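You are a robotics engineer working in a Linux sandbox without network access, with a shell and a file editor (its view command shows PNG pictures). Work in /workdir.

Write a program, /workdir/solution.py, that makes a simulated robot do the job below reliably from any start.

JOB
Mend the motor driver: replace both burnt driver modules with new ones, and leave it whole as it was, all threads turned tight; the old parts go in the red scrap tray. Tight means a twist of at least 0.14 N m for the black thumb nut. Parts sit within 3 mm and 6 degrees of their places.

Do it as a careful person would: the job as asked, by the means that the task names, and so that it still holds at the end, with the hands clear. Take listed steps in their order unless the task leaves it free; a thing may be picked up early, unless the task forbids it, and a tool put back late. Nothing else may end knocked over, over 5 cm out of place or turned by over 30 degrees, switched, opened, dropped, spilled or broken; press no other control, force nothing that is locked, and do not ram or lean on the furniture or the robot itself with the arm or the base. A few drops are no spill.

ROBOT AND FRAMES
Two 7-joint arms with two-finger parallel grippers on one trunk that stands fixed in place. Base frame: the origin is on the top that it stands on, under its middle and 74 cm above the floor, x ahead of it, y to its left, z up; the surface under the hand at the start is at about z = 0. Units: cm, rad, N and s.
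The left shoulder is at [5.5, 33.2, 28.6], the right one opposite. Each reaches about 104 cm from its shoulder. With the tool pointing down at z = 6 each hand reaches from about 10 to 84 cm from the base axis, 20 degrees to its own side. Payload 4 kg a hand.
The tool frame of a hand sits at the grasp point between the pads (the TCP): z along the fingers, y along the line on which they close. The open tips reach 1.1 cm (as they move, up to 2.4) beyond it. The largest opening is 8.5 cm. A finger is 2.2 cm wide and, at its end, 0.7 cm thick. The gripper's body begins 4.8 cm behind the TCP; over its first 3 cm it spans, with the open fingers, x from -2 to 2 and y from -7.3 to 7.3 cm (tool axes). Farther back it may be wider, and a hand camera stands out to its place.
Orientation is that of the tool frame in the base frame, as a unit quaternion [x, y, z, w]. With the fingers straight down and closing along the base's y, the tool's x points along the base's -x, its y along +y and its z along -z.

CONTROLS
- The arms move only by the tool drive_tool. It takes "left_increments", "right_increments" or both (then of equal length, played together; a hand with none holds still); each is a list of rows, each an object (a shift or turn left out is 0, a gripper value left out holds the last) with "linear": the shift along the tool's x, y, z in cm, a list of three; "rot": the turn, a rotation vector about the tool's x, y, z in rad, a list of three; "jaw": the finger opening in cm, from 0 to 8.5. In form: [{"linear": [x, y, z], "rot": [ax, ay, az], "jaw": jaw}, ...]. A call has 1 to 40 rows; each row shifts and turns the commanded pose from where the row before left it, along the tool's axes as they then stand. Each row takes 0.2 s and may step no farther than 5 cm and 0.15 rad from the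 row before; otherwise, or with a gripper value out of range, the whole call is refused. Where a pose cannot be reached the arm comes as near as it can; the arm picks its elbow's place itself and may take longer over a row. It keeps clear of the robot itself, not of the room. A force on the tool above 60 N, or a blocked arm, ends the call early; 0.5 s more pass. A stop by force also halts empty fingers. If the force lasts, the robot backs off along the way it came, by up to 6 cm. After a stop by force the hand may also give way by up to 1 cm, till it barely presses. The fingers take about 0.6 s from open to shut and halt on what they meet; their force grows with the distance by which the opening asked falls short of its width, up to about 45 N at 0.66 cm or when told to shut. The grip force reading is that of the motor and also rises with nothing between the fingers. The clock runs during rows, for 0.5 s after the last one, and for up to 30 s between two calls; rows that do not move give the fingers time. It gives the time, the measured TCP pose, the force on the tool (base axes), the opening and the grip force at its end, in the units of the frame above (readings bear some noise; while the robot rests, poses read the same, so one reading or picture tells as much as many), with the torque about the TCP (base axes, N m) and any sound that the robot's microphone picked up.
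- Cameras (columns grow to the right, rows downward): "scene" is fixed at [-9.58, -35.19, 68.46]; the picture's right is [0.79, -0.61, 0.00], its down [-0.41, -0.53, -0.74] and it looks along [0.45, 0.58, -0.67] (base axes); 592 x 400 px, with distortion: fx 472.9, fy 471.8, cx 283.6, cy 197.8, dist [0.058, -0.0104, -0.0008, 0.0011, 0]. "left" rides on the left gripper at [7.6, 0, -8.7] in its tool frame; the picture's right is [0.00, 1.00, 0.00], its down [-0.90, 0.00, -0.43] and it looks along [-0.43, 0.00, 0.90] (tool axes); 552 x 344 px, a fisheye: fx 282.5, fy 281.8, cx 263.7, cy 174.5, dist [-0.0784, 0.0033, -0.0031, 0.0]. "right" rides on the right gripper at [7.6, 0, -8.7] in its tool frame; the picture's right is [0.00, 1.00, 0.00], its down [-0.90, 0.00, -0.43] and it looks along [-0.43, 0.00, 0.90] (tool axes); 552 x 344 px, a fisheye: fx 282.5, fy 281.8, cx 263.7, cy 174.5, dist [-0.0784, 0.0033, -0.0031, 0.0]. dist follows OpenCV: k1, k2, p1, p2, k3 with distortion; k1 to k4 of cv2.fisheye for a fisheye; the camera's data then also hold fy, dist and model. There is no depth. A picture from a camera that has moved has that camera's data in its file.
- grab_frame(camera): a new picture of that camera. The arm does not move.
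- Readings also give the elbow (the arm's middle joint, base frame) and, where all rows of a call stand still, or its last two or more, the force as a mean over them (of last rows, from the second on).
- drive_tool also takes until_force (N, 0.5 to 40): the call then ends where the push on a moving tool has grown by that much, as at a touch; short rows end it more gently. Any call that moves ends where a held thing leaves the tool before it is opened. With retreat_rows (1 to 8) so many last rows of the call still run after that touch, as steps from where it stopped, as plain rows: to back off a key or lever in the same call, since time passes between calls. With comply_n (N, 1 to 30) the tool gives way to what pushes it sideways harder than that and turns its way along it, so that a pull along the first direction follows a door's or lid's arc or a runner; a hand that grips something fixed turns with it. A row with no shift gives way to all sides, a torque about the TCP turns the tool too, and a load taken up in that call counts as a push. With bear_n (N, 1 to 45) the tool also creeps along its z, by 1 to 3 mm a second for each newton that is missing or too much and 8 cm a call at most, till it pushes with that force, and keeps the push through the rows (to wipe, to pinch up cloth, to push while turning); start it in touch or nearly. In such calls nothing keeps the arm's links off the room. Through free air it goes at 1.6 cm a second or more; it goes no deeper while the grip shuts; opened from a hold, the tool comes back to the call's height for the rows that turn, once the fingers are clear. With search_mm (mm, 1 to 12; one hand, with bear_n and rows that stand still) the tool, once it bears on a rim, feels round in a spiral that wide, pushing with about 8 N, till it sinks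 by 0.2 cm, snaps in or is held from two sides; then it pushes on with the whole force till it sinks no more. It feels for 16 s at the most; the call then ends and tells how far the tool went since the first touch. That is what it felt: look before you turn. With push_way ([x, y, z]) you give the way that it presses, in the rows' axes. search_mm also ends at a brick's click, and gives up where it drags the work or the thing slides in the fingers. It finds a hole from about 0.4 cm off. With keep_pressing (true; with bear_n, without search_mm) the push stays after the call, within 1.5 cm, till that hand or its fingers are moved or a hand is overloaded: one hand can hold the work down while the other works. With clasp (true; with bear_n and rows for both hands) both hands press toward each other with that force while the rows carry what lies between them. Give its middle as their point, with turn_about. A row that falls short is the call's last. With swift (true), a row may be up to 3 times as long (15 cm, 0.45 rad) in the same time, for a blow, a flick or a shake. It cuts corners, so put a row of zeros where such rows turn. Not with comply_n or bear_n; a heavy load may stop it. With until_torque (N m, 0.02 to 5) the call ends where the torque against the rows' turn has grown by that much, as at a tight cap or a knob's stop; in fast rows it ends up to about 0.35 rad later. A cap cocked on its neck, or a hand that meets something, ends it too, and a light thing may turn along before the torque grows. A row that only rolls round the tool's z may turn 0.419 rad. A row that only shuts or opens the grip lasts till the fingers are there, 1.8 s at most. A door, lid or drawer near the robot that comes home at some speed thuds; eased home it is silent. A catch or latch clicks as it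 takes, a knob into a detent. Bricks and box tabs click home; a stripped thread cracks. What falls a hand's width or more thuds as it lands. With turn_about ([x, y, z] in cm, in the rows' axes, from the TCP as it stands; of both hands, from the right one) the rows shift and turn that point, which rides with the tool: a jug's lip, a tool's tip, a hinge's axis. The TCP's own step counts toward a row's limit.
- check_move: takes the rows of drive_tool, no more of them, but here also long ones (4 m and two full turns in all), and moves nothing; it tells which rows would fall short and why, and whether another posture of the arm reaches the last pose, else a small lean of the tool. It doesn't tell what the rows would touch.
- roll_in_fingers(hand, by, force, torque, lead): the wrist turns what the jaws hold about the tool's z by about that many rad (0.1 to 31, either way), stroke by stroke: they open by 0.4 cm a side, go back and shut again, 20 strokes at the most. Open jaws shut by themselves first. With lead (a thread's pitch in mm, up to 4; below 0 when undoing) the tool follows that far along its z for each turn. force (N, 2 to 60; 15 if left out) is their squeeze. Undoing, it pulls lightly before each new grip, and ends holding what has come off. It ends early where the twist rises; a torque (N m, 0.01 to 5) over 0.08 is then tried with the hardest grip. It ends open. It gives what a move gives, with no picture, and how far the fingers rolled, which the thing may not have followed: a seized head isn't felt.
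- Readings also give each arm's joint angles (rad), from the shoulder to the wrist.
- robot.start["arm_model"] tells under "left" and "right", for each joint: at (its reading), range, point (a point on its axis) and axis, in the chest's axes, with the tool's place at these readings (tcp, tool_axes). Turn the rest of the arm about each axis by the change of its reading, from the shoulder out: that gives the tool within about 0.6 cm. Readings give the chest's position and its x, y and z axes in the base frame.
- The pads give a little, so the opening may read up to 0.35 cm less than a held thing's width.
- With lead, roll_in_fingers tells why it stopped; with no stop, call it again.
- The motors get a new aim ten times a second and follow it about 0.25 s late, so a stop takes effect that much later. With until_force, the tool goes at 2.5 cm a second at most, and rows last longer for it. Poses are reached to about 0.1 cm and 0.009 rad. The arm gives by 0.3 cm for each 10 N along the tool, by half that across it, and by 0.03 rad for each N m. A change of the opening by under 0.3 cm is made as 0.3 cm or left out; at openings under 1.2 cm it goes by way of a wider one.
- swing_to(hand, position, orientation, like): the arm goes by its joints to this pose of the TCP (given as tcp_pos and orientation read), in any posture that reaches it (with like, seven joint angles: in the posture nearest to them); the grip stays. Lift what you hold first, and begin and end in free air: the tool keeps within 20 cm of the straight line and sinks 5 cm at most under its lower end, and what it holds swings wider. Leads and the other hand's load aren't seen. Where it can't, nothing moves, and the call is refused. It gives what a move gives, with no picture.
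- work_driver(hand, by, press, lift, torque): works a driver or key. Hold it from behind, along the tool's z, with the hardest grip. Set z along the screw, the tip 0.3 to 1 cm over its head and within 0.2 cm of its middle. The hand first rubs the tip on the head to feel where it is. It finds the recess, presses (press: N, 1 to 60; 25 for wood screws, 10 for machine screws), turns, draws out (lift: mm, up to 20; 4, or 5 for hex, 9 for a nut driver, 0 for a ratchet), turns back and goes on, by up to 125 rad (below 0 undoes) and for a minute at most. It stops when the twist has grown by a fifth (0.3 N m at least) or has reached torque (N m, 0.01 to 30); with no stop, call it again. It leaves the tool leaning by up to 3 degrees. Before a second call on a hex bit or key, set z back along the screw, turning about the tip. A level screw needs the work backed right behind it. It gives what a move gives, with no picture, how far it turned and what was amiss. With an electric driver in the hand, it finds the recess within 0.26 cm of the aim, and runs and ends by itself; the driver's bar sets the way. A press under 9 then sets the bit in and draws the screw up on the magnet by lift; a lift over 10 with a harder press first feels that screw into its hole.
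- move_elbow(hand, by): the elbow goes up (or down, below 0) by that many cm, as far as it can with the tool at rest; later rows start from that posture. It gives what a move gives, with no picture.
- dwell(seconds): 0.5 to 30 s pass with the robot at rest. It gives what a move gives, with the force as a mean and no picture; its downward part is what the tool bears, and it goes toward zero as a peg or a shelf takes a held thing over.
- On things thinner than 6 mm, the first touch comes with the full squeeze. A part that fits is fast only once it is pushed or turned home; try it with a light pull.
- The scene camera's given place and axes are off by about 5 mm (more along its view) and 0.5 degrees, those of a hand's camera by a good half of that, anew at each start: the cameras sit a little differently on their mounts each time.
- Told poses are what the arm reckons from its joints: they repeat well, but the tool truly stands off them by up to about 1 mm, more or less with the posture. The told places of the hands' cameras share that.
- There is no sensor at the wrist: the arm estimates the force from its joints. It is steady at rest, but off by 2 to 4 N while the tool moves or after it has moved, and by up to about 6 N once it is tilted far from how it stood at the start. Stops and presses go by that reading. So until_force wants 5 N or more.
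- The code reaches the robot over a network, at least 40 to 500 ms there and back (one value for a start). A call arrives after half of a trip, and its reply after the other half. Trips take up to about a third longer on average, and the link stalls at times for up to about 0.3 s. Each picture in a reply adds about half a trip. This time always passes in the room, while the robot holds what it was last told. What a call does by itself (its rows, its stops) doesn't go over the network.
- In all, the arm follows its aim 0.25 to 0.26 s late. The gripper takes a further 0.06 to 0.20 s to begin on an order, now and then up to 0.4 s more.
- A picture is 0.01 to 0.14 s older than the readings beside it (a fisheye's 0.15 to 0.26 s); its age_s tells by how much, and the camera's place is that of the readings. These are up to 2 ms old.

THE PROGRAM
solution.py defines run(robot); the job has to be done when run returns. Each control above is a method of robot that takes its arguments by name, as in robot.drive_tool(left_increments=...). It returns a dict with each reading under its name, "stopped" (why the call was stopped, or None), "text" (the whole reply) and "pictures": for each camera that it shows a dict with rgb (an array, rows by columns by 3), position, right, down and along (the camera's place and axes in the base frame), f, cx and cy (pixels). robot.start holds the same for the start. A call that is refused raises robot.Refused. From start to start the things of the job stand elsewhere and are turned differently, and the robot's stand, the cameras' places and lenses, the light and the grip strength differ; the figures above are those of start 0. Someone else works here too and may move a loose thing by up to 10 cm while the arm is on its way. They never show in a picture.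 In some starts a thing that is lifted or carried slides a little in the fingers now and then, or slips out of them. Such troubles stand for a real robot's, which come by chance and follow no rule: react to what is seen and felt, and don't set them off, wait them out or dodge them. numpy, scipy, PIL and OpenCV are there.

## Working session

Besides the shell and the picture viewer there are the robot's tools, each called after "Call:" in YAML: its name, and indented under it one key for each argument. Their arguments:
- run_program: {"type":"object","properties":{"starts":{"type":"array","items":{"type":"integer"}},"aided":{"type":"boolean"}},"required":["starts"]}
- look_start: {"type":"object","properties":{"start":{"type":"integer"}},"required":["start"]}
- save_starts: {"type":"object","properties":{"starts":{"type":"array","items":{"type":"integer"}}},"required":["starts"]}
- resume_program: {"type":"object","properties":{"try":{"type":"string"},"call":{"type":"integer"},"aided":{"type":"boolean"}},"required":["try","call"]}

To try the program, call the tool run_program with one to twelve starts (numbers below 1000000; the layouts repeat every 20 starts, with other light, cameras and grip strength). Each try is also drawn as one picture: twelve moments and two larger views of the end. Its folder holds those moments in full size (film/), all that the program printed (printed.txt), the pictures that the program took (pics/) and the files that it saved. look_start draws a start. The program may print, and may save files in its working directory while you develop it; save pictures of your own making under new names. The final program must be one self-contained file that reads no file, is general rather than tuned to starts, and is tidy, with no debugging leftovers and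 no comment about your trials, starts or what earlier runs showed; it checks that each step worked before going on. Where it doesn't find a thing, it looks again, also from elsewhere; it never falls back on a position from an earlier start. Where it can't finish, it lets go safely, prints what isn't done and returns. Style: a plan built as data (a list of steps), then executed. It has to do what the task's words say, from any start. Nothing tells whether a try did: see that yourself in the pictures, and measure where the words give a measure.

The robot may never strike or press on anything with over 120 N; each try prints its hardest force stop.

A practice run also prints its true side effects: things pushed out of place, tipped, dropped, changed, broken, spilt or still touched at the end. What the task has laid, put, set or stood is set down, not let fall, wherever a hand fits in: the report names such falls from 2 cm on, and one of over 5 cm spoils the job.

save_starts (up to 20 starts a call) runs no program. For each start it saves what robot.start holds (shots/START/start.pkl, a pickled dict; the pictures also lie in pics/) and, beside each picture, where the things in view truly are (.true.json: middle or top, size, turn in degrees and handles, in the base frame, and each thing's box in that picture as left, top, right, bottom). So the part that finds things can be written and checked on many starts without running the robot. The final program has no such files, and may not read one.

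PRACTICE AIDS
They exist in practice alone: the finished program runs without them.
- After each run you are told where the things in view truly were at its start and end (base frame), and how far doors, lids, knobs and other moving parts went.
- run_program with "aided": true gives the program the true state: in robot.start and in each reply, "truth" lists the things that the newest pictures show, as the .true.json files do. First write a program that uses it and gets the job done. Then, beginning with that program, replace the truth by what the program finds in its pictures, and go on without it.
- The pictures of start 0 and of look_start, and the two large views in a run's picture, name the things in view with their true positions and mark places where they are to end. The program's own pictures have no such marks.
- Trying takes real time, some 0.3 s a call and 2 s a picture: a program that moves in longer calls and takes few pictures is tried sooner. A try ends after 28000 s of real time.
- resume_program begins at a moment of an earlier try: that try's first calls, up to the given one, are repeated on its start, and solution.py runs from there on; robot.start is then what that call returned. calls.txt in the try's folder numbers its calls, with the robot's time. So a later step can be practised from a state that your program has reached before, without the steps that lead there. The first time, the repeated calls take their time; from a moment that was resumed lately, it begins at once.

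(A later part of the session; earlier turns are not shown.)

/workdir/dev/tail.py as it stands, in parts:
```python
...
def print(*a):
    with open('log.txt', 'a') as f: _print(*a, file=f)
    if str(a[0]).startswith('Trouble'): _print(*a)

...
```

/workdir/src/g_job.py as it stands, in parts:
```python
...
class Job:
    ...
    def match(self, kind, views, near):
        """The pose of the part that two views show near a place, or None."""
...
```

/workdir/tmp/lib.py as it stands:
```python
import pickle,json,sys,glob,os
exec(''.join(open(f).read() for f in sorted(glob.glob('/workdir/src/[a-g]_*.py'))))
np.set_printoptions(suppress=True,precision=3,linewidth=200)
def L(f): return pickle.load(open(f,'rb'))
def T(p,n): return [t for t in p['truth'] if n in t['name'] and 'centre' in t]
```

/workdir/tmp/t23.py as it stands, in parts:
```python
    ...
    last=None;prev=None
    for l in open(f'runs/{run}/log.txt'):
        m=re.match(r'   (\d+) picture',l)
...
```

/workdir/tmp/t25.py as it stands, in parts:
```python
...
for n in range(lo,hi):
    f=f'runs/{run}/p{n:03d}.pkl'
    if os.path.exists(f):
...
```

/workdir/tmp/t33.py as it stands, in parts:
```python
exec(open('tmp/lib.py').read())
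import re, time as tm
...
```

Call:
run_program:
  starts: [4,1,2,3,9,15,17,12]
  aided: true

```text
start 4: the program ran to its end; ended at 1510 s after 529 calls; force stops 0; side effects: none; picture: runs/030_start4/film.png
truly, at the start (base frame, cm): heat sink middle [33.5, 12.0, 4.5], turned -90.0 degrees; fan block middle [33.5, 12.0, 6.0], turned -90.0 degrees; yellow fan guard middle [33.5, 12.0, 7.1], turned -90.0 degrees; red driver module middle [20.0, -2.7, 0.8], turned 160.0 degrees; red driver module middle [16.9, -10.6, 0.8], turned -71.0 degrees; black thumb nut middle [33.5, 19.8, 8.2], turned -90.0 degrees; black thumb nut middle [33.5, 4.2, 8.2], turned -90.0 degrees; red scrap tray top [37.0, -6.5, 1.4], turned -90.0 degrees; red scrap tray middle [37.0, -6.5, 2.1], turned -90.0 degrees; driver chassis middle [33.5, 12.0, 4.6], turned -90.0 degrees; repair fixture board middle [33.5, 14.0, 1.0], turned -90.0 degrees; yellow cloth middle [32.7, -30.8, 2.3], its own corners [[42.0, -29.8, 0.1], [38.1, -36.1, 0.1], [27.2, -34.9, 0.1], [29.7, -21.2, 1.0]], 22% lying open; driver leaflet middle [58.2, 7.7, 13.3], turned -90.0 degrees
truly, at the end (base frame, cm): heat sink middle [33.4, 11.8, 4.9], turned -89.0 degrees; fan block middle [33.5, 11.9, 6.4], turned -89.0 degrees; yellow fan guard middle [33.5, 11.9, 7.5], turned -89.0 degrees; red driver module middle [20.0, -2.7, 0.8], turned 160.0 degrees; red driver module middle [16.9, -10.6, 0.8], turned -71.0 degrees; black thumb nut middle [29.8, 22.3, 1.9], turned 138.0 degrees; black thumb nut middle [40.5, 27.0, 1.9], turned -30.0 degrees; red scrap tray top [37.0, -6.5, 1.4], turned -90.0 degrees; servo box middle [23.5, -56.0, 1.7], turned -87.0 degrees; yellow cloth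 middle [32.7, -30.8, 2.3], its own corners [[42.0, -29.8, 0.1], [38.1, -36.1, 0.1], [27.2, -34.9, 0.1], [29.7, -21.2, 1.0]], 22% lying open; red scrap tray middle [37.0, -6.5, 2.1], turned -90.0 degrees; logger box middle [7.5, -56.0, 2.0], turned -87.0 degrees; screen box middle [29.5, -73.0, 1.5], turned -87.0 degrees; brown carton left top flap middle [19.5, -72.0, 0.8], turned to 0.0 degrees (shut 90.0, open 0.0); carton leaflet middle [54.4, -70.0, 13.3], turned -90.0 degrees; brown carton front top flap middle [19.9, -75.5, 0.2], turned to 0.0 degrees (shut 90.0, open 0.0)
truly, parts that move: brown carton left top flap turns from 90 (shut) to 0 (open) degrees: 0 at the start, 0 to 0 on the way, 0 at the end; brown carton front top flap turns from 90 (shut) to 0 (open) degrees: 0 at the start, 0 to 0 on the way, 0 at the end
Trouble with "take off the right nut": it slipped out of the fingers
Trouble with "take off the left nut": it slipped out of the fingers
Trouble with "take off the left nut": the nut was not found
Trouble with "take off the left nut": the nut was not found
Trouble with "take off the left nut": the nut was not found
FAILED 4 take off the left nut

start 1: the program ran to its end; ended at 940 s after 341 calls; force stops 0; side effects: none; picture: runs/030_start1/film.png
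truly, at the start (base frame, cm): heat sink middle [28.5, 7.0, 4.5], turned -90.0 degrees; fan block middle [28.5, 7.0, 6.0], turned -90.0 degrees; yellow fan guard middle [28.5, 7.0, 7.1], turned -90.0 degrees; red driver module middle [14.4, -5.5, 0.8], turned 45.0 degrees; red driver module middle [13.4, -12.8, 0.8], turned 147.0 degrees; black thumb nut middle [28.5, 14.8, 8.2], turned -90.0 degrees; black thumb nut middle [28.5, -0.8, 8.2], turned -90.0 degrees; red scrap tray top [30.8, -12.6, 1.4], turned -61.0 degrees; driver leaflet middle [52.8, 9.6, 13.3], turned -93.0 degrees; red scrap tray middle [30.8, -12.6, 2.1], turned -61.0 degrees; yellow cloth middle [27.7, -35.8, 2.3], its own corners [[37.0, -34.8, 0.1], [33.1, -41.1, 0.1], [22.2, -39.9, 0.1], [24.7, -26.2, 1.0]], 22% lying open; driver chassis middle [28.5, 7.0, 4.6], turned -90.0 degrees; repair fixture board middle [28.5, 9.0, 1.0], turned -90.0 degrees
truly, at the end (base frame, cm): heat sink middle [28.5, 7.0, 4.5], turned -90.0 degrees; fan block middle [28.5, 7.0, 6.0], turned -90.0 degrees; yellow fan guard middle [28.5, 7.0, 7.1], turned -90.0 degrees; red driver module middle [14.4, -5.5, 0.8], turned 45.0 degrees; red driver module middle [13.4, -12.8, 0.8], turned 147.0 degrees; black thumb nut middle [31.4, 22.2, 2.2], turned 41.0 degrees; black thumb nut middle [36.0, 22.5, 2.2], turned -143.0 degrees; red scrap tray top [30.8, -12.6, 1.4], turned -61.0 degrees; repair fixture board middle [28.5, 9.0, 1.0], turned -90.0 degrees; driver chassis middle [28.5, 7.0, 4.6], turned -90.0 degrees; driver leaflet middle [52.8, 9.6, 13.3], turned -93.0 degrees; yellow cloth middle [27.7, -35.8, 2.3], its own corners [[37.0, -34.8, 0.1], [33.1, -41.1, 0.1], [22.2, -39.9, 0.1], [24.7, -26.2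, 1.0]], 22% lying open; servo box middle [18.5, -61.0, 1.7], turned -87.0 degrees; red scrap tray middle [30.8, -12.6, 2.1], turned -61.0 degrees; carton leaflet middle [49.4, -75.0, 13.3], turned -90.0 degrees; screen box middle [24.5, -78.0, 1.5], turned -87.0 degrees
truly, parts that move: brown carton left top flap turns from 90 (shut) to 0 (open) degrees: 0 at the start, 0 to 0 on the way, 0 at the end
Trouble with "take off the right nut": it slipped out of the fingers
Trouble with "take off the left nut": it slipped out of the fingers
Trouble with "take off the left nut": the grip missed
ALL DONE

start 2: the program ran to its end; ended at 894 s after 309 calls; force stops 2, the hardest at 97 N; side effects: driver base was pushed out of place; picture: runs/030_start2/film.png
truly, at the start (base frame, cm): heat sink middle [33.5, 7.0, 4.5], turned -90.0 degrees; fan block middle [33.5, 7.0, 6.0], turned -90.0 degrees; yellow fan guard middle [33.5, 7.0, 7.1], turned -90.0 degrees; red driver module middle [29.2, -6.6, 1.8], turned 137.0 degrees; red driver module middle [24.4, -12.1, 1.8], turned 139.0 degrees; black thumb nut middle [33.5, 14.8, 8.2], turned -90.0 degrees; black thumb nut middle [33.5, -0.8, 8.2], turned -90.0 degrees; red scrap tray top [37.0, -11.5, 1.4], turned -90.0 degrees; red scrap tray middle [37.0, -11.5, 2.1], turned -90.0 degrees; yellow cloth middle [32.7, -35.8, 2.3], its own corners [[42.0, -34.8, 0.1], [38.1, -41.1, 0.1], [27.2, -39.9, 0.1], [29.7, -26.2, 1.0]], 22% lying open; driver chassis middle [33.5, 7.0, 4.6], turned -90.0 degrees; driver leaflet middle [58.7, 11.2, 13.3], turned -89.0 degrees; repair fixture board middle [33.5, 9.0, 1.0], turned -90.0 degrees
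truly, at the end (base frame, cm): heat sink middle [37.0, 15.4, 5.0], turned -120.0 degrees; fan block middle [37.2, 15.4, 6.5], turned -120.0 degrees; yellow fan guard middle [37.3, 15.4, 7.5], turned -120.0 degrees; red driver module middle [21.9, -6.3, 1.8], turned 130.0 degrees; red driver module middle [16.4, -11.1, 1.8], turned 132.0 degrees; black thumb nut middle [41.4, 22.1, 8.2], turned -106.0 degrees; black thumb nut middle [31.1, 12.5, 3.8], turned 152.0 degrees; red scrap tray top [29.2, -12.3, 1.4], turned -98.0 degrees; yellow cloth middle [32.7, -35.8, 2.3], its own corners [[42.0, -34.8, 0.1], [38.1, -41.1, 0.1], [27.2, -39.9, 0.1], [29.7, -26.2, 1.0]], 22% lying open; servo box middle [23.5, -61.0, 1.7], turned -87.0 degrees; red scrap tray middle [29.2, -12.3, 2.1], turned -98.0 degrees; logger box middle [7.5, -61.0, 2.0], turned -87.0 degrees; screen box middle [29.5, -78.0, 1.5], turned -87.0 degrees; brown carton left top flap middle [19.5, -77.0, 0.8], turned to 0.0 degrees (shut 90.0, open 0.0); carton leaflet middle [54.4, -75.0, 13.3], turned -90.0 degrees; brown carton front top flap middle [19.9, -80.5, 0.2], turned to 0.0 degrees (shut 90.0, open 0.0)
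truly, parts that move: brown carton left top flap turns from 90 (shut) to 0 (open) degrees: 0 at the start, 0 to 0 on the way, 0 at the end; brown carton front top flap turns from 90 (shut) to 0 (open) degrees: 0 at the start, 0 to 0 on the way, 0 at the end
Trouble with "take off the right nut": it slipped out of the fingers
Trouble with "take off the right nut": the nut is no longer where it was
Trouble with "take off the right nut": the left hand was stopped on its way to [24.  0.  9.]
Trouble with "take off the right nut": the nut was not found
FAILED 3 take off the right nut

start 3: the program ran to its end; ended at 822 s after 307 calls; force stops 0; side effects: none; picture: runs/030_start3/film.png
truly, at the start (base frame, cm): heat sink middle [28.5, 17.0, 4.5], turned -90.0 degrees; fan block middle [28.5, 17.0, 6.0], turned -90.0 degrees; yellow fan guard middle [28.5, 17.0, 7.1], turned -90.0 degrees; red driver module middle [19.2, 3.2, 1.8], turned -79.0 degrees; red driver module middle [19.0, -12.3, 0.8], turned -140.0 degrees; black thumb nut middle [28.5, 24.8, 8.2], turned -90.0 degrees; black thumb nut middle [28.5, 9.2, 8.2], turned -90.0 degrees; red scrap tray top [30.6, 1.8, 1.4], turned 180.0 degrees; red scrap tray middle [30.6, 1.8, 2.1], turned 180.0 degrees; driver leaflet middle [54.5, 18.5, 13.3], turned -86.0 degrees; yellow cloth middle [27.7, -25.8, 2.3], its own corners [[37.0, -24.8, 0.1], [33.1, -31.1, 0.1], [22.2, -29.9, 0.1], [24.7, -16.2, 1.0]], 22% lying open; driver chassis middle [28.5, 17.0, 4.6], turned -90.0 degrees; repair fixture board middle [28.5, 19.0, 1.0], turned -90.0 degrees
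truly, at the end (base frame, cm): heat sink middle [28.5, 16.9, 4.5], turned -90.0 degrees; fan block middle [28.5, 16.9, 6.0], turned -90.0 degrees; yellow fan guard middle [28.5, 16.9, 7.1], turned -90.0 degrees; red driver module middle [19.2, 3.2, 1.8], turned -79.0 degrees; red driver module middle [19.0, -12.3, 0.8], turned -140.0 degrees; black thumb nut middle [19.5, 10.3, 2.0], turned -27.0 degrees; black thumb nut middle [35.6, 32.1, 1.9], turned -20.0 degrees; red scrap tray top [30.6, 1.8, 1.4], turned -180.0 degrees; driver chassis middle [28.5, 16.9, 4.6], turned -90.0 degrees; red scrap tray middle [30.6, 1.8, 2.1], turned -180.0 degrees; repair fixture board middle [28.5, 19.0, 1.0], turned -90.0 degrees; servo box middle [18.5, -51.0, 1.7], turned -87.0 degrees; screen box middle [24.5, -68.0, 1.5], turned -87.0 degrees; carton leaflet middle [49.4, -65.0, 13.3], turned -90.0 degrees; brown carton left top flap middle [14.5, -67.0, 0.8], turned to 0.0 degrees (shut 90.0, open 0.0); yellow cloth middle [27.7, -25.8, 2.3], its own corners [[37.0, -24.8, 0.1], [33.1, -31.1, 0.1], [22.2, -29.9, 0.1], [24.7, -16.2, 1.0]], 22% lying open
truly, parts that move: brown carton left top flap turns from 90 (shut) to 0 (open) degrees: 0 at the start, 0 to 0 on the way, 0 at the end
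Trouble with "take off the right nut": it slipped out of the fingers
Trouble with "take off the left nut": it slipped out of the fingers
Trouble with "take off the left nut": the grip missed
Trouble with "take off the left nut": the grip missed
Trouble with "take off the left nut": the grip missed
FAILED 4 take off the left nut

start 9: the program ran to its end; ended at 627 s after 255 calls; force stops 1, the hardest at 75 N; side effects: driver base was pushed out of place; picture: runs/030_start9/film.png
truly, at the start (base frame, cm): heat sink middle [28.5, 2.0, 4.5], turned -90.0 degrees; fan block middle [28.5, 2.0, 6.0], turned -90.0 degrees; yellow fan guard middle [28.5, 2.0, 7.1], turned -90.0 degrees; red driver module middle [13.3, -15.0, 0.8], turned -76.0 degrees; red driver module middle [14.6, -22.2, 0.8], turned -39.0 degrees; black thumb nut middle [28.5, 9.8, 8.2], turned -90.0 degrees; black thumb nut middle [28.5, -5.8, 8.2], turned -90.0 degrees; red scrap tray top [32.0, -16.5, 1.4], turned -90.0 degrees; driver leaflet middle [54.7, -1.8, 13.3], turned -89.0 degrees; driver chassis middle [28.5, 2.0, 4.6], turned -90.0 degrees; repair fixture board middle [28.5, 4.0, 1.0], turned -90.0 degrees; red scrap tray middle [32.0, -16.5, 2.1], turned -90.0 degrees; yellow cloth middle [27.7, -40.8, 2.3], its own corners [[37.1, -39.8, 0.1], [33.1, -46.1, 0.1], [22.2, -44.9, 0.1], [24.7, -31.2, 1.0]], 22% lying open
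truly, at the end (base frame, cm): heat sink middle [38.1, 10.0, 4.8], turned -65.0 degrees; fan block middle [38.3, 10.0, 6.2], turned -65.0 degrees; yellow fan guard middle [38.5, 10.0, 7.3], turned -65.0 degrees; red driver module middle [13.3, -15.0, 0.8], turned -76.0 degrees; red driver module middle [14.6, -22.2, 0.8], turned -39.0 degrees; black thumb nut middle [35.4, 17.1, 8.9], turned -45.0 degrees; black thumb nut middle [42.0, 3.0, 8.4], turned -69.0 degrees; red scrap tray top [32.0, -16.5, 1.4], turned -90.0 degrees; repair fixture board middle [28.5, 4.0, 1.0], turned -90.0 degrees; driver chassis middle [38.1, 10.0, 4.9], turned -65.0 degrees; yellow cloth middle [27.7, -40.8, 2.3], its own corners [[37.1, -39.8, 0.1], [33.1, -46.1, 0.1], [22.2, -44.9, 0.1], [24.7, -31.2, 1.0]], 22% lying open; servo box middle [18.5, -66.0, 1.7], turned -87.0 degrees; red scrap tray middle [32.0, -16.5, 2.1], turned -90.0 degrees; driver leaflet middle [55.3, -1.8, 13.3], turned -90.0 degrees; logger box middle [2.5, -66.0, 2.0], turned -87.0 degrees; carton leaflet middle [49.4, -80.0, 13.3], turned -90.0 degrees
truly, parts that move: brown carton left top flap turns from 90 (shut) to 0 (open) degrees: 0 at the start, 0 to 0 on the way, 0 at the end
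Trouble with "take off the right nut": it slipped out of the fingers
Trouble with "take off the right nut": it slipped out of the fingers
Trouble with "take off the left nut": the grip missed
Trouble with "take off the left nut": the grip missed
Trouble with "take off the left nut": the grip missed
Trouble with "take off the left nut": the grip missed
FAILED 4 take off the left nut

start 15: the program ran to its end; ended at 1936 s after 665 calls; force stops 1, the hardest at 88 N; side effects: driver base was pushed out of place; picture: runs/030_start15/film.png
truly, at the start (base frame, cm): heat sink middle [28.5, 12.0, 4.5], turned -90.0 degrees; fan block middle [28.5, 12.0, 6.0], turned -90.0 degrees; yellow fan guard middle [28.5, 12.0, 7.1], turned -90.0 degrees; red driver module middle [18.3, 0.1, 1.8], turned 0.0 degrees; red driver module middle [11.8, -10.4, 0.8], turned 131.0 degrees; black thumb nut middle [28.5, 19.8, 8.2], turned -90.0 degrees; black thumb nut middle [28.5, 4.2, 8.2], turned -90.0 degrees; red scrap tray top [32.0, -6.5, 1.4], turned -90.0 degrees; driver leaflet middle [55.6, 14.7, 13.3], turned -91.0 degrees; red scrap tray middle [32.0, -6.5, 2.1], turned -90.0 degrees; repair fixture board middle [28.5, 14.0, 1.0], turned -90.0 degrees; driver chassis middle [28.5, 12.0, 4.6], turned -90.0 degrees; yellow cloth middle [27.7, -30.8, 2.3], its own corners [[37.0, -29.8, 0.1], [33.1, -36.1, 0.1], [22.2, -34.9, 0.1], [24.7, -21.2, 1.0]], 22% lying open
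truly, at the end (base frame, cm): heat sink middle [28.1, 28.3, 4.7], turned -10.0 degrees; fan block middle [28.1, 28.3, 6.2], turned -10.0 degrees; yellow fan guard middle [28.1, 28.3, 7.3], turned -11.0 degrees; red driver module middle [23.7, 29.2, 3.0], turned -10.0 degrees; red driver module middle [18.3, 0.1, 1.8], turned 0.0 degrees; red driver module middle [11.8, -10.4, 0.8], turned 131.0 degrees; black thumb nut middle [20.5, 29.8, 8.4], turned -10.0 degrees; black thumb nut middle [35.8, 26.9, 8.9], turned -45.0 degrees; red scrap tray top [32.0, -6.5, 1.4], turned -90.0 degrees; yellow cloth middle [27.7, -30.8, 2.3], its own corners [[37.0, -29.8, 0.1], [33.1, -36.1, 0.1], [22.2, -34.9, 0.1], [24.7, -21.2, 1.0]], 22% lying open; servo box middle [18.5, -56.0, 1.7], turned -87.0 degrees; red scrap tray middle [32.0, -6.5, 2.1], turned -90.0 degrees; carton leaflet middle [49.4, -70.0, 13.3], turned -90.0 degrees; screen box middle [24.5, -73.0, 1.5], turned -87.0 degrees; brown carton left top flap middle [14.5, -72.0, 0.8], turned to 0.0 degrees (shut 90.0, open 0.0); logger box middle [2.5, -56.0, 2.0], turned -87.0 degrees
truly, parts that move: brown carton left top flap turns from 90 (shut) to 0 (open) degrees: 0 at the start, 0 to 0 on the way, 0 at the end; brown carton front top flap turns from 90 (shut) to 0 (open) degrees: 0 at the start, 0 to 0 on the way, 0 at the end; brown carton left wall turns from 90 (shut) to 0 (open) degrees: 2 at the start, 2 to 2 on the way, 2 at the end
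Trouble with "take off the right nut": it slipped out of the fingers
Trouble with "take off the right nut": the nut was not found
Trouble with "take off the right nut": the nut was not found
Trouble with "take off the right nut": the nut was not found
FAILED 3 take off the right nut

start 17: the program ran to its end; ended at 413 s after 150 calls; force stops 1, the hardest at 75 N; side effects: driver base was pushed out of place; picture: runs/030_start17/film.png
truly, at the start (base frame, cm): heat sink middle [33.5, 17.0, 4.5], turned -90.0 degrees; fan block middle [33.5, 17.0, 6.0], turned -90.0 degrees; yellow fan guard middle [33.5, 17.0, 7.1], turned -90.0 degrees; red driver module middle [20.2, 7.5, 0.8], turned 90.0 degrees; red driver module middle [20.4, -2.9, 0.8], turned -101.0 degrees; black thumb nut middle [33.5, 24.8, 8.2], turned -90.0 degrees; black thumb nut middle [33.5, 9.2, 8.2], turned -90.0 degrees; red scrap tray top [37.0, -1.5, 1.4], turned -90.0 degrees; red scrap tray middle [37.0, -1.5, 2.1], turned -90.0 degrees; driver chassis middle [33.5, 17.0, 4.6], turned -90.0 degrees; repair fixture board middle [33.5, 19.0, 1.0], turned -90.0 degrees; yellow cloth middle [32.7, -25.8, 2.3], its own corners [[42.0, -24.8, 0.1], [38.1, -31.1, 0.1], [27.2, -29.9, 0.1], [29.7, -16.2, 1.0]], 22% lying open; driver leaflet middle [61.9, 20.5, 13.3], turned -93.0 degrees
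truly, at the end (base frame, cm): heat sink middle [37.6, 26.1, 5.3], turned -122.0 degrees; fan block middle [37.8, 26.2, 6.8], turned -122.0 degrees; yellow fan guard middle [37.8, 26.2, 7.8], turned -122.0 degrees; red driver module middle [20.2, 7.5, 0.8], turned 90.0 degrees; red driver module middle [20.4, -2.9, 0.8], turned -101.0 degrees; black thumb nut middle [51.0, 14.7, 1.1], turned 177.0 degrees; red scrap tray top [37.0, -1.5, 1.4], turned -90.0 degrees; driver chassis middle [37.7, 26.1, 5.4], turned -122.0 degrees; repair fixture board middle [33.5, 19.0, 1.0], turned -90.0 degrees; servo box middle [23.5, -51.0, 1.7], turned -87.0 degrees; screen box middle [29.5, -68.0, 1.5], turned -87.0 degrees; brown carton left top flap middle [19.5, -67.0, 0.8], turned to 0.0 degrees (shut 90.0, open 0.0); logger box middle [7.5, -51.0, 2.0], turned -87.0 degrees; driver leaflet middle [61.9, 20.5, 13.3], turned -93.0 degrees; red scrap tray middle [37.0, -1.5, 2.1], turned -90.0 degrees; yellow cloth middle [32.7, -25.8, 2.3], its own corners [[42.0, -24.8, 0.1], [38.1, -31.1, 0.1], [27.2, -29.9, 0.1], [29.7, -16.2, 1.0]], 22% lying open
truly, parts that move: brown carton left top flap turns from 90 (shut) to 0 (open) degrees: 0 at the start, 0 to 0 on the way, 0 at the end; brown carton front top flap turns from 90 (shut) to 0 (open) degrees: 0 at the start, 0 to 0 on the way, 0 at the end; brown carton left wall turns from 90 (shut) to 0 (open) degrees: 2 at the start, 2 to 2 on the way, 2 at the end
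Trouble with "take off the right nut": it slipped out of the fingers
Trouble with "take off the left nut": the fingers met something
Trouble with "take off the left nut": the fingers met something
Trouble with "take off the left nut": the fingers met something
Trouble with "take off the left nut": the fingers met something
FAILED 4 take off the left nut

start 12: the program ran to its end; ended at 421 s after 118 calls; force stops 0; side effects: none; picture: runs/030_start12/film.png
truly, at the start (base frame, cm): heat sink middle [33.5, 12.0, 4.5], turned -90.0 degrees; fan block middle [33.5, 12.0, 6.0], turned -90.0 degrees; yellow fan guard middle [33.5, 12.0, 7.1], turned -90.0 degrees; red driver module middle [21.7, -1.6, 1.8], turned -90.0 degrees; red driver module middle [20.2, -10.8, 0.8], turned 87.0 degrees; black thumb nut middle [33.5, 19.8, 8.2], turned -90.0 degrees; black thumb nut middle [33.5, 4.2, 8.2], turned -90.0 degrees; red scrap tray top [37.0, -6.5, 1.4], turned -90.0 degrees; red scrap tray middle [37.0, -6.5, 2.1], turned -90.0 degrees; driver leaflet middle [57.6, 10.4, 13.3], turned -92.0 degrees; repair fixture board middle [33.5, 14.0, 1.0], turned -90.0 degrees; driver chassis middle [33.5, 12.0, 4.6], turned -90.0 degrees; yellow cloth middle [32.7, -30.8, 2.3], its own corners [[42.0, -29.8, 0.1], [38.1, -36.1, 0.1], [27.2, -34.9, 0.1], [29.7, -21.2, 1.0]], 22% lying open
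truly, at the end (base frame, cm): heat sink middle [33.4, 12.0, 4.5], turned -90.0 degrees; fan block middle [33.4, 12.0, 6.0], turned -90.0 degrees; yellow fan guard middle [33.4, 12.0, 7.1], turned -90.0 degrees; red driver module middle [21.7, -1.6, 1.8], turned -89.0 degrees; red driver module middle [20.2, -10.8, 0.8], turned 87.0 degrees; black thumb nut middle [36.5, 27.1, 1.9], turned 153.0 degrees; black thumb nut middle [40.4, 27.0, 1.9], turned 161.0 degrees; red scrap tray top [37.0, -6.5, 1.4], turned -90.0 degrees; repair fixture board middle [33.5, 14.0, 1.0], turned -90.0 degrees; driver chassis middle [33.5, 12.0, 4.6], turned -91.0 degrees; servo box middle [23.5, -56.0, 1.7], turned -87.0 degrees; driver leaflet middle [57.6, 10.4, 13.3], turned -92.0 degrees; yellow cloth middle [32.7, -30.8, 2.3], its own corners [[42.0, -29.8, 0.1], [38.1, -36.1, 0.1], [27.2, -34.9, 0.1], [29.7, -21.2, 1.0]], 22% lying open; logger box middle [7.5, -56.0, 2.0], turned -87.0 degrees; screen box middle [29.5, -73.0, 1.5], turned -87.0 degrees; red scrap tray middle [37.0, -6.5, 2.1], turned -90.0 degrees
truly, parts that move: brown carton left top flap turns from 90 (shut) to 0 (open) degrees: 0 at the start, 0 to 0 on the way, 0 at the end
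Trouble with "measure the driver": the views of the fan guard do not agree
Trouble with "take off the left nut": it slipped out of the fingers
ALL DONE
```

```bash
cd /workdir; cat > tmp/sum.py <<'E'
# summary of a log with the truth of a named thing at each picture when it changed
exec(open('tmp/lib.py').read())
import re
run,word=sys.argv[1:3]; last=None; lo=int(sys.argv[3]) if len(sys.argv)>3 else 0; hi=int(sys.argv[4]) if len(sys.argv)>4 else 9999; n=0
for l in open(f'runs/{run}/log.txt'):
    l=l.rstrip(); m=re.match(r'   (\d+) ',l)
    if m: n=int(m[1])
    if not lo<=n<=hi: continue
    if m and 'picture' in l:
        p=L(f'runs/{run}/p{n:03d}.pkl')
        c=[(t['centre'],t.get('tilt')) for t in T(p,word)] if p.get('truth') else None
        if c and c!=last: print('      truth',n,p['tcp'].round(1),c); last=c
    elif m:
        if re.search('blocked|above|overload|left the tool|thud|crack',l) or "'jaw'" in l and len(sys.argv)>5: print(re.sub(r'F \[[^]]*\]','',l)[:230])
    elif not l.startswith(('  option','  twist')) and not re.search(r' (0\.[6-9]|[1-9]\d*\.)\d{8,}$',l) or l.startswith(('again','  grip','guard','mount')): print(re.sub(r'(\.\d{3})\d+',r'\1',l)[:200])
E
for s in 2 9 17; do echo "#### $s"; python3 tmp/sum.py 030_start$s nut 19; done
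```

```text
#### 2
DROP take off the right nut [33.31, -0.69, 13.01] None
Trouble with "take off the right nut": it slipped out of the fingers
      truth 44 [33.3 -0.7 11.6] [([33.5, 14.8, 8.2], 0), ([33.5, -0.8, 8.7], 0)]
nut [33.543 -0.303  9.478] [33.377 -0.295  9.002] 0.413 89.999 8.071 0.415
nut [33.082 -0.315  8.745] [33.199 -0.203  8.741] 2.348 89.999 7.811 0.261
again [33.382 -0.327  8.741] 4.103 0.314
      truth 65 [24.1  0.1 11.6] [([28.9, 13.3, 8.3], 3), ([17.3, 5.0, 1.7], 180)]
nut [17.141  5.178  0.999] [17.231  5.179  1.014] 33.801 0.0 0.314 0.091
  grip [0.   0.   1.75] 0.902
again [17.197  5.194  1.014] 30.203 8.998
Trouble with "take off the right nut": the nut is no longer where it was
nut [20.366 14.455  1.232] [20.335 14.447  1.62 ] -4.621 179.999 1.0 0.054
again [20.355 14.455  1.62 ] 9.529 0.038
Trouble with "take off the right nut": the left hand was stopped on its way to [24.  0.  9.]
      truth 127 [23.1  0.2 11.6] [([28.7, 13.0, 8.2], 3), ([23.4, 0.3, 3.3], 177)]
nut [28.636 13.216  8.549] [28.654 13.195  8.274] 2.142 0.0 7.573 0.277
  grip [0.   0.   1.75] 0.902
again [28.567 13.216  8.274] 13.643 0.246
      truth 158 [28.6 13.3 13. ] [([28.7, 13.3, 11.2], 13), ([24.3, 1.8, 3.2], 167)]
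      truth 167 [40.4 22.1 11.6] [([41.4, 22.1, 8.2], 6), ([31.1, 12.5, 3.8], 174)]
nut [41.374 22.229  8.553] [41.286 22.269  8.255] -11.796 0.0 7.555 0.542
nut [43.017 21.353  4.842] [43.413 21.337  5.091] -66.313 57.999 4.295 0.514
nut [41.385 22.329  8.593] [41.246 22.239  8.217] -22.277 0.0 7.517 0.412
   253 l swing   -> [47.2, 32.84, 11.61]  w 8.53 q7 -0.51 el [26. 24. 64.] t 742.8   stopped (left hand): the arm was blocked (forearm on something outside); the commanded pose is now the measured one
swing refused [ 30.265 -34.958  11.6  ] [ 1.248  1.344  0.626  0.072 -0.617  1.738 -0.07 ] it found no way there; nothing moved
Trouble with "take off the right nut": the nut was not found
FAILED 3 take off the right nut
#### 9
== 2 measure the driver (after call 19)
      truth 21 [28.2  1.1 16. ] [([28.5, 9.8, 8.2], 0), ([28.5, -5.8, 8.2], 0)]
mount [-0.152  0.018  0.128 -0.005  0.001 -0.   ] [28.512  1.984  7.5  ] -0.074 0.822
== 3 take off the right nut (after call 28)
guard [28.527  1.956  7.5  ] -0.072 0.953
DROP take off the right nut [28.44, -5.88, 13.0] None
Trouble with "take off the right nut": it slipped out of the fingers
      truth 55 [28.4 -5.8 11.6] [([28.5, 9.7, 8.2], 0), ([28.5, -5.9, 8.7], 0)]
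nut [28.559 -5.811  9.091] [28.539 -5.784  8.774] 44.083 0.0 8.074 0.136
  grip [0.   0.   1.75] 0.903
again [28.505 -5.92   8.774] 70.798 0.441
      truth 67 [28.5 -5.6 12.8] [([28.0, 9.6, 8.5], 9), ([28.5, -5.8, 11.2], 9)]
   68 l swing   -> [31.89, 3.03, 13.55]  w 0.8 q7 0.07 el [11. 13. 65.] t 218.9   stopped (left hand): the held thing left the tool; the commanded pose is now the measured one
Trouble with "take off the right nut": it slipped out of the fingers
      truth 74 [31.9  3.  11.6] [([31.4, 8.6, 9.6], 9), ([40.1, -4.4, 8.6], 9)]
nut [39.578 -4.998  1.6  ] [39.915 -4.939  1.219] -86.708 0.0 0.518 0.499
   124 l swing   -> [38.34, 28.03, 11.56]  w 8.53 q7 0.42 el [20. 22. 67.] t 370.5   stopped (left hand): the arm was blocked (forearm on something outside); the commanded pose is now the measured one
   127 l swing   -> [41.16, 27.98, 11.5]  w 8.53 q7 0.39 el [22. 22. 66.] t 377.9   stopped (left hand): the arm was blocked (forearm on something outside); the commanded pose is now the measured one
nut [ 14.744 -22.013   0.434] [ 15.49  -21.95    0.795] -79.758 57.999 0.0 0.517
nut [ 15.039 -21.998   1.6  ] [ 15.561 -22.038   0.795] -90.297 57.999 0.0 0.569
nut [31.436  8.582  9.897] [31.44   8.557  9.542] 68.360 0.0 8.841 0.365
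  grip [0.   0.   1.75] 0.903
again [31.418  8.583  9.542] 84.448 0.222
      truth 198 [31.4  8.6 13. ] [([31.3, 8.7, 11.1], 13), ([40.5, -3.7, 8.7], 13)]
      truth 206 [35.6 17.  11.6] [([35.4, 17.1, 8.9], 9), ([42.0, 3.0, 8.4], 9)]
nut [35.41  17.092  9.273] [35.371 17.078  8.948] 24.928 0.0 8.248 0.166
== 4 take off the left nut (after call 210)
guard [27.803  2.796  7.5  ] -5.422 0.177
Trouble with "take off the left nut": the grip missed
guard [28.119  2.387  7.5  ] -5.520 0.160
Trouble with "take off the left nut": the grip missed
guard [27.949  2.051  7.5  ] -6.593 0.138
Trouble with "take off the left nut": the grip missed
guard [29.284  2.286  7.5  ] 4.102 0.138
Trouble with "take off the left nut": the grip missed
FAILED 4 take off the left nut
#### 17
      truth 20 [33.9 17.  16. ] [([33.5, 24.8, 8.2], 0), ([33.5, 9.2, 8.2], 0)]
mount [-0.078 -0.065 -0.603 -0.005 -0.005 -0.002] [33.603 17.022  7.5  ] -0.052 0.822
== 3 take off the right nut (after call 23)
guard [33.617 17.006  7.5  ] -0.065 0.907
      truth 44 [33.5  9.2 12.9] [([33.4, 24.9, 8.2], 0), ([33.5, 9.2, 11.2], 0)]
DROP take off the right nut [35.32, 14.94, 13.05] None
Trouble with "take off the right nut": it slipped out of the fingers
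      truth 54 [35.3 15.  11.6] [([33.4, 24.9, 8.2], 0), ([35.3, 15.0, 8.2], 0)]
nut [33.475 24.9    8.412] [33.549 24.915  8.2  ] -16.153 0.0 7.499 0.344
  grip [0.   0.   1.75] 0.902
again [33.487 24.833  8.2  ] -18.393 0.546
      truth 91 [33.5 25.  12.9] [([33.5, 25.0, 11.2], 12), ([34.6, 15.1, 9.8], 12)]
      truth 99 [40.6 32.  11.6] [([41.9, 32.9, 8.4], 5), ([38.8, 23.9, 9.0], 5)]
nut [42.184 32.819  8.254] [41.992 33.024  8.33 ] 20.257 0.0 7.629 0.463
nut [38.146 34.32   1.6  ] [37.861 34.044  0.789] -7.762 0.0 0.089 0.597
nut [41.993 33.032  8.799] [42.031 33.02   8.482] 17.106 0.0 7.782 0.481
nut [38.094 34.459  1.6  ] [38.64  34.989  1.9  ] 13.619 0.0 1.199 0.597
nut [42.092 33.14   8.607] [41.991 33.155  8.374] 44.187 0.0 7.673 0.568
nut [40.026 36.86   5.158] [40.123 36.906  4.918] 21.328 0.0 4.217 0.329
== 4 take off the left nut (after call 113)
guard [33.052 17.427  7.5  ] -5.002 0.365
Trouble with "take off the left nut": the fingers met something
      truth 125 [33.6 24.8 13. ] [([41.9, 32.9, 8.4], 5), ([51.0, 14.7, 1.1], 154)]
guard [33.806 17.232  7.5  ] 1.351 0.370
Trouble with "take off the left nut": the fingers met something
guard [33.596 17.326  7.5  ] -3.687 0.376
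Trouble with "take off the left nut": the fingers met something
      truth 143 [33.6 24.8 13. ] [([42.0, 32.9, 8.4], 5), ([51.0, 14.7, 1.1], 154)]
guard [33.823 17.249  7.5  ] 0.815 0.348
Trouble with "take off the left nut": the fingers met something
FAILED 4 take off the left nut
```

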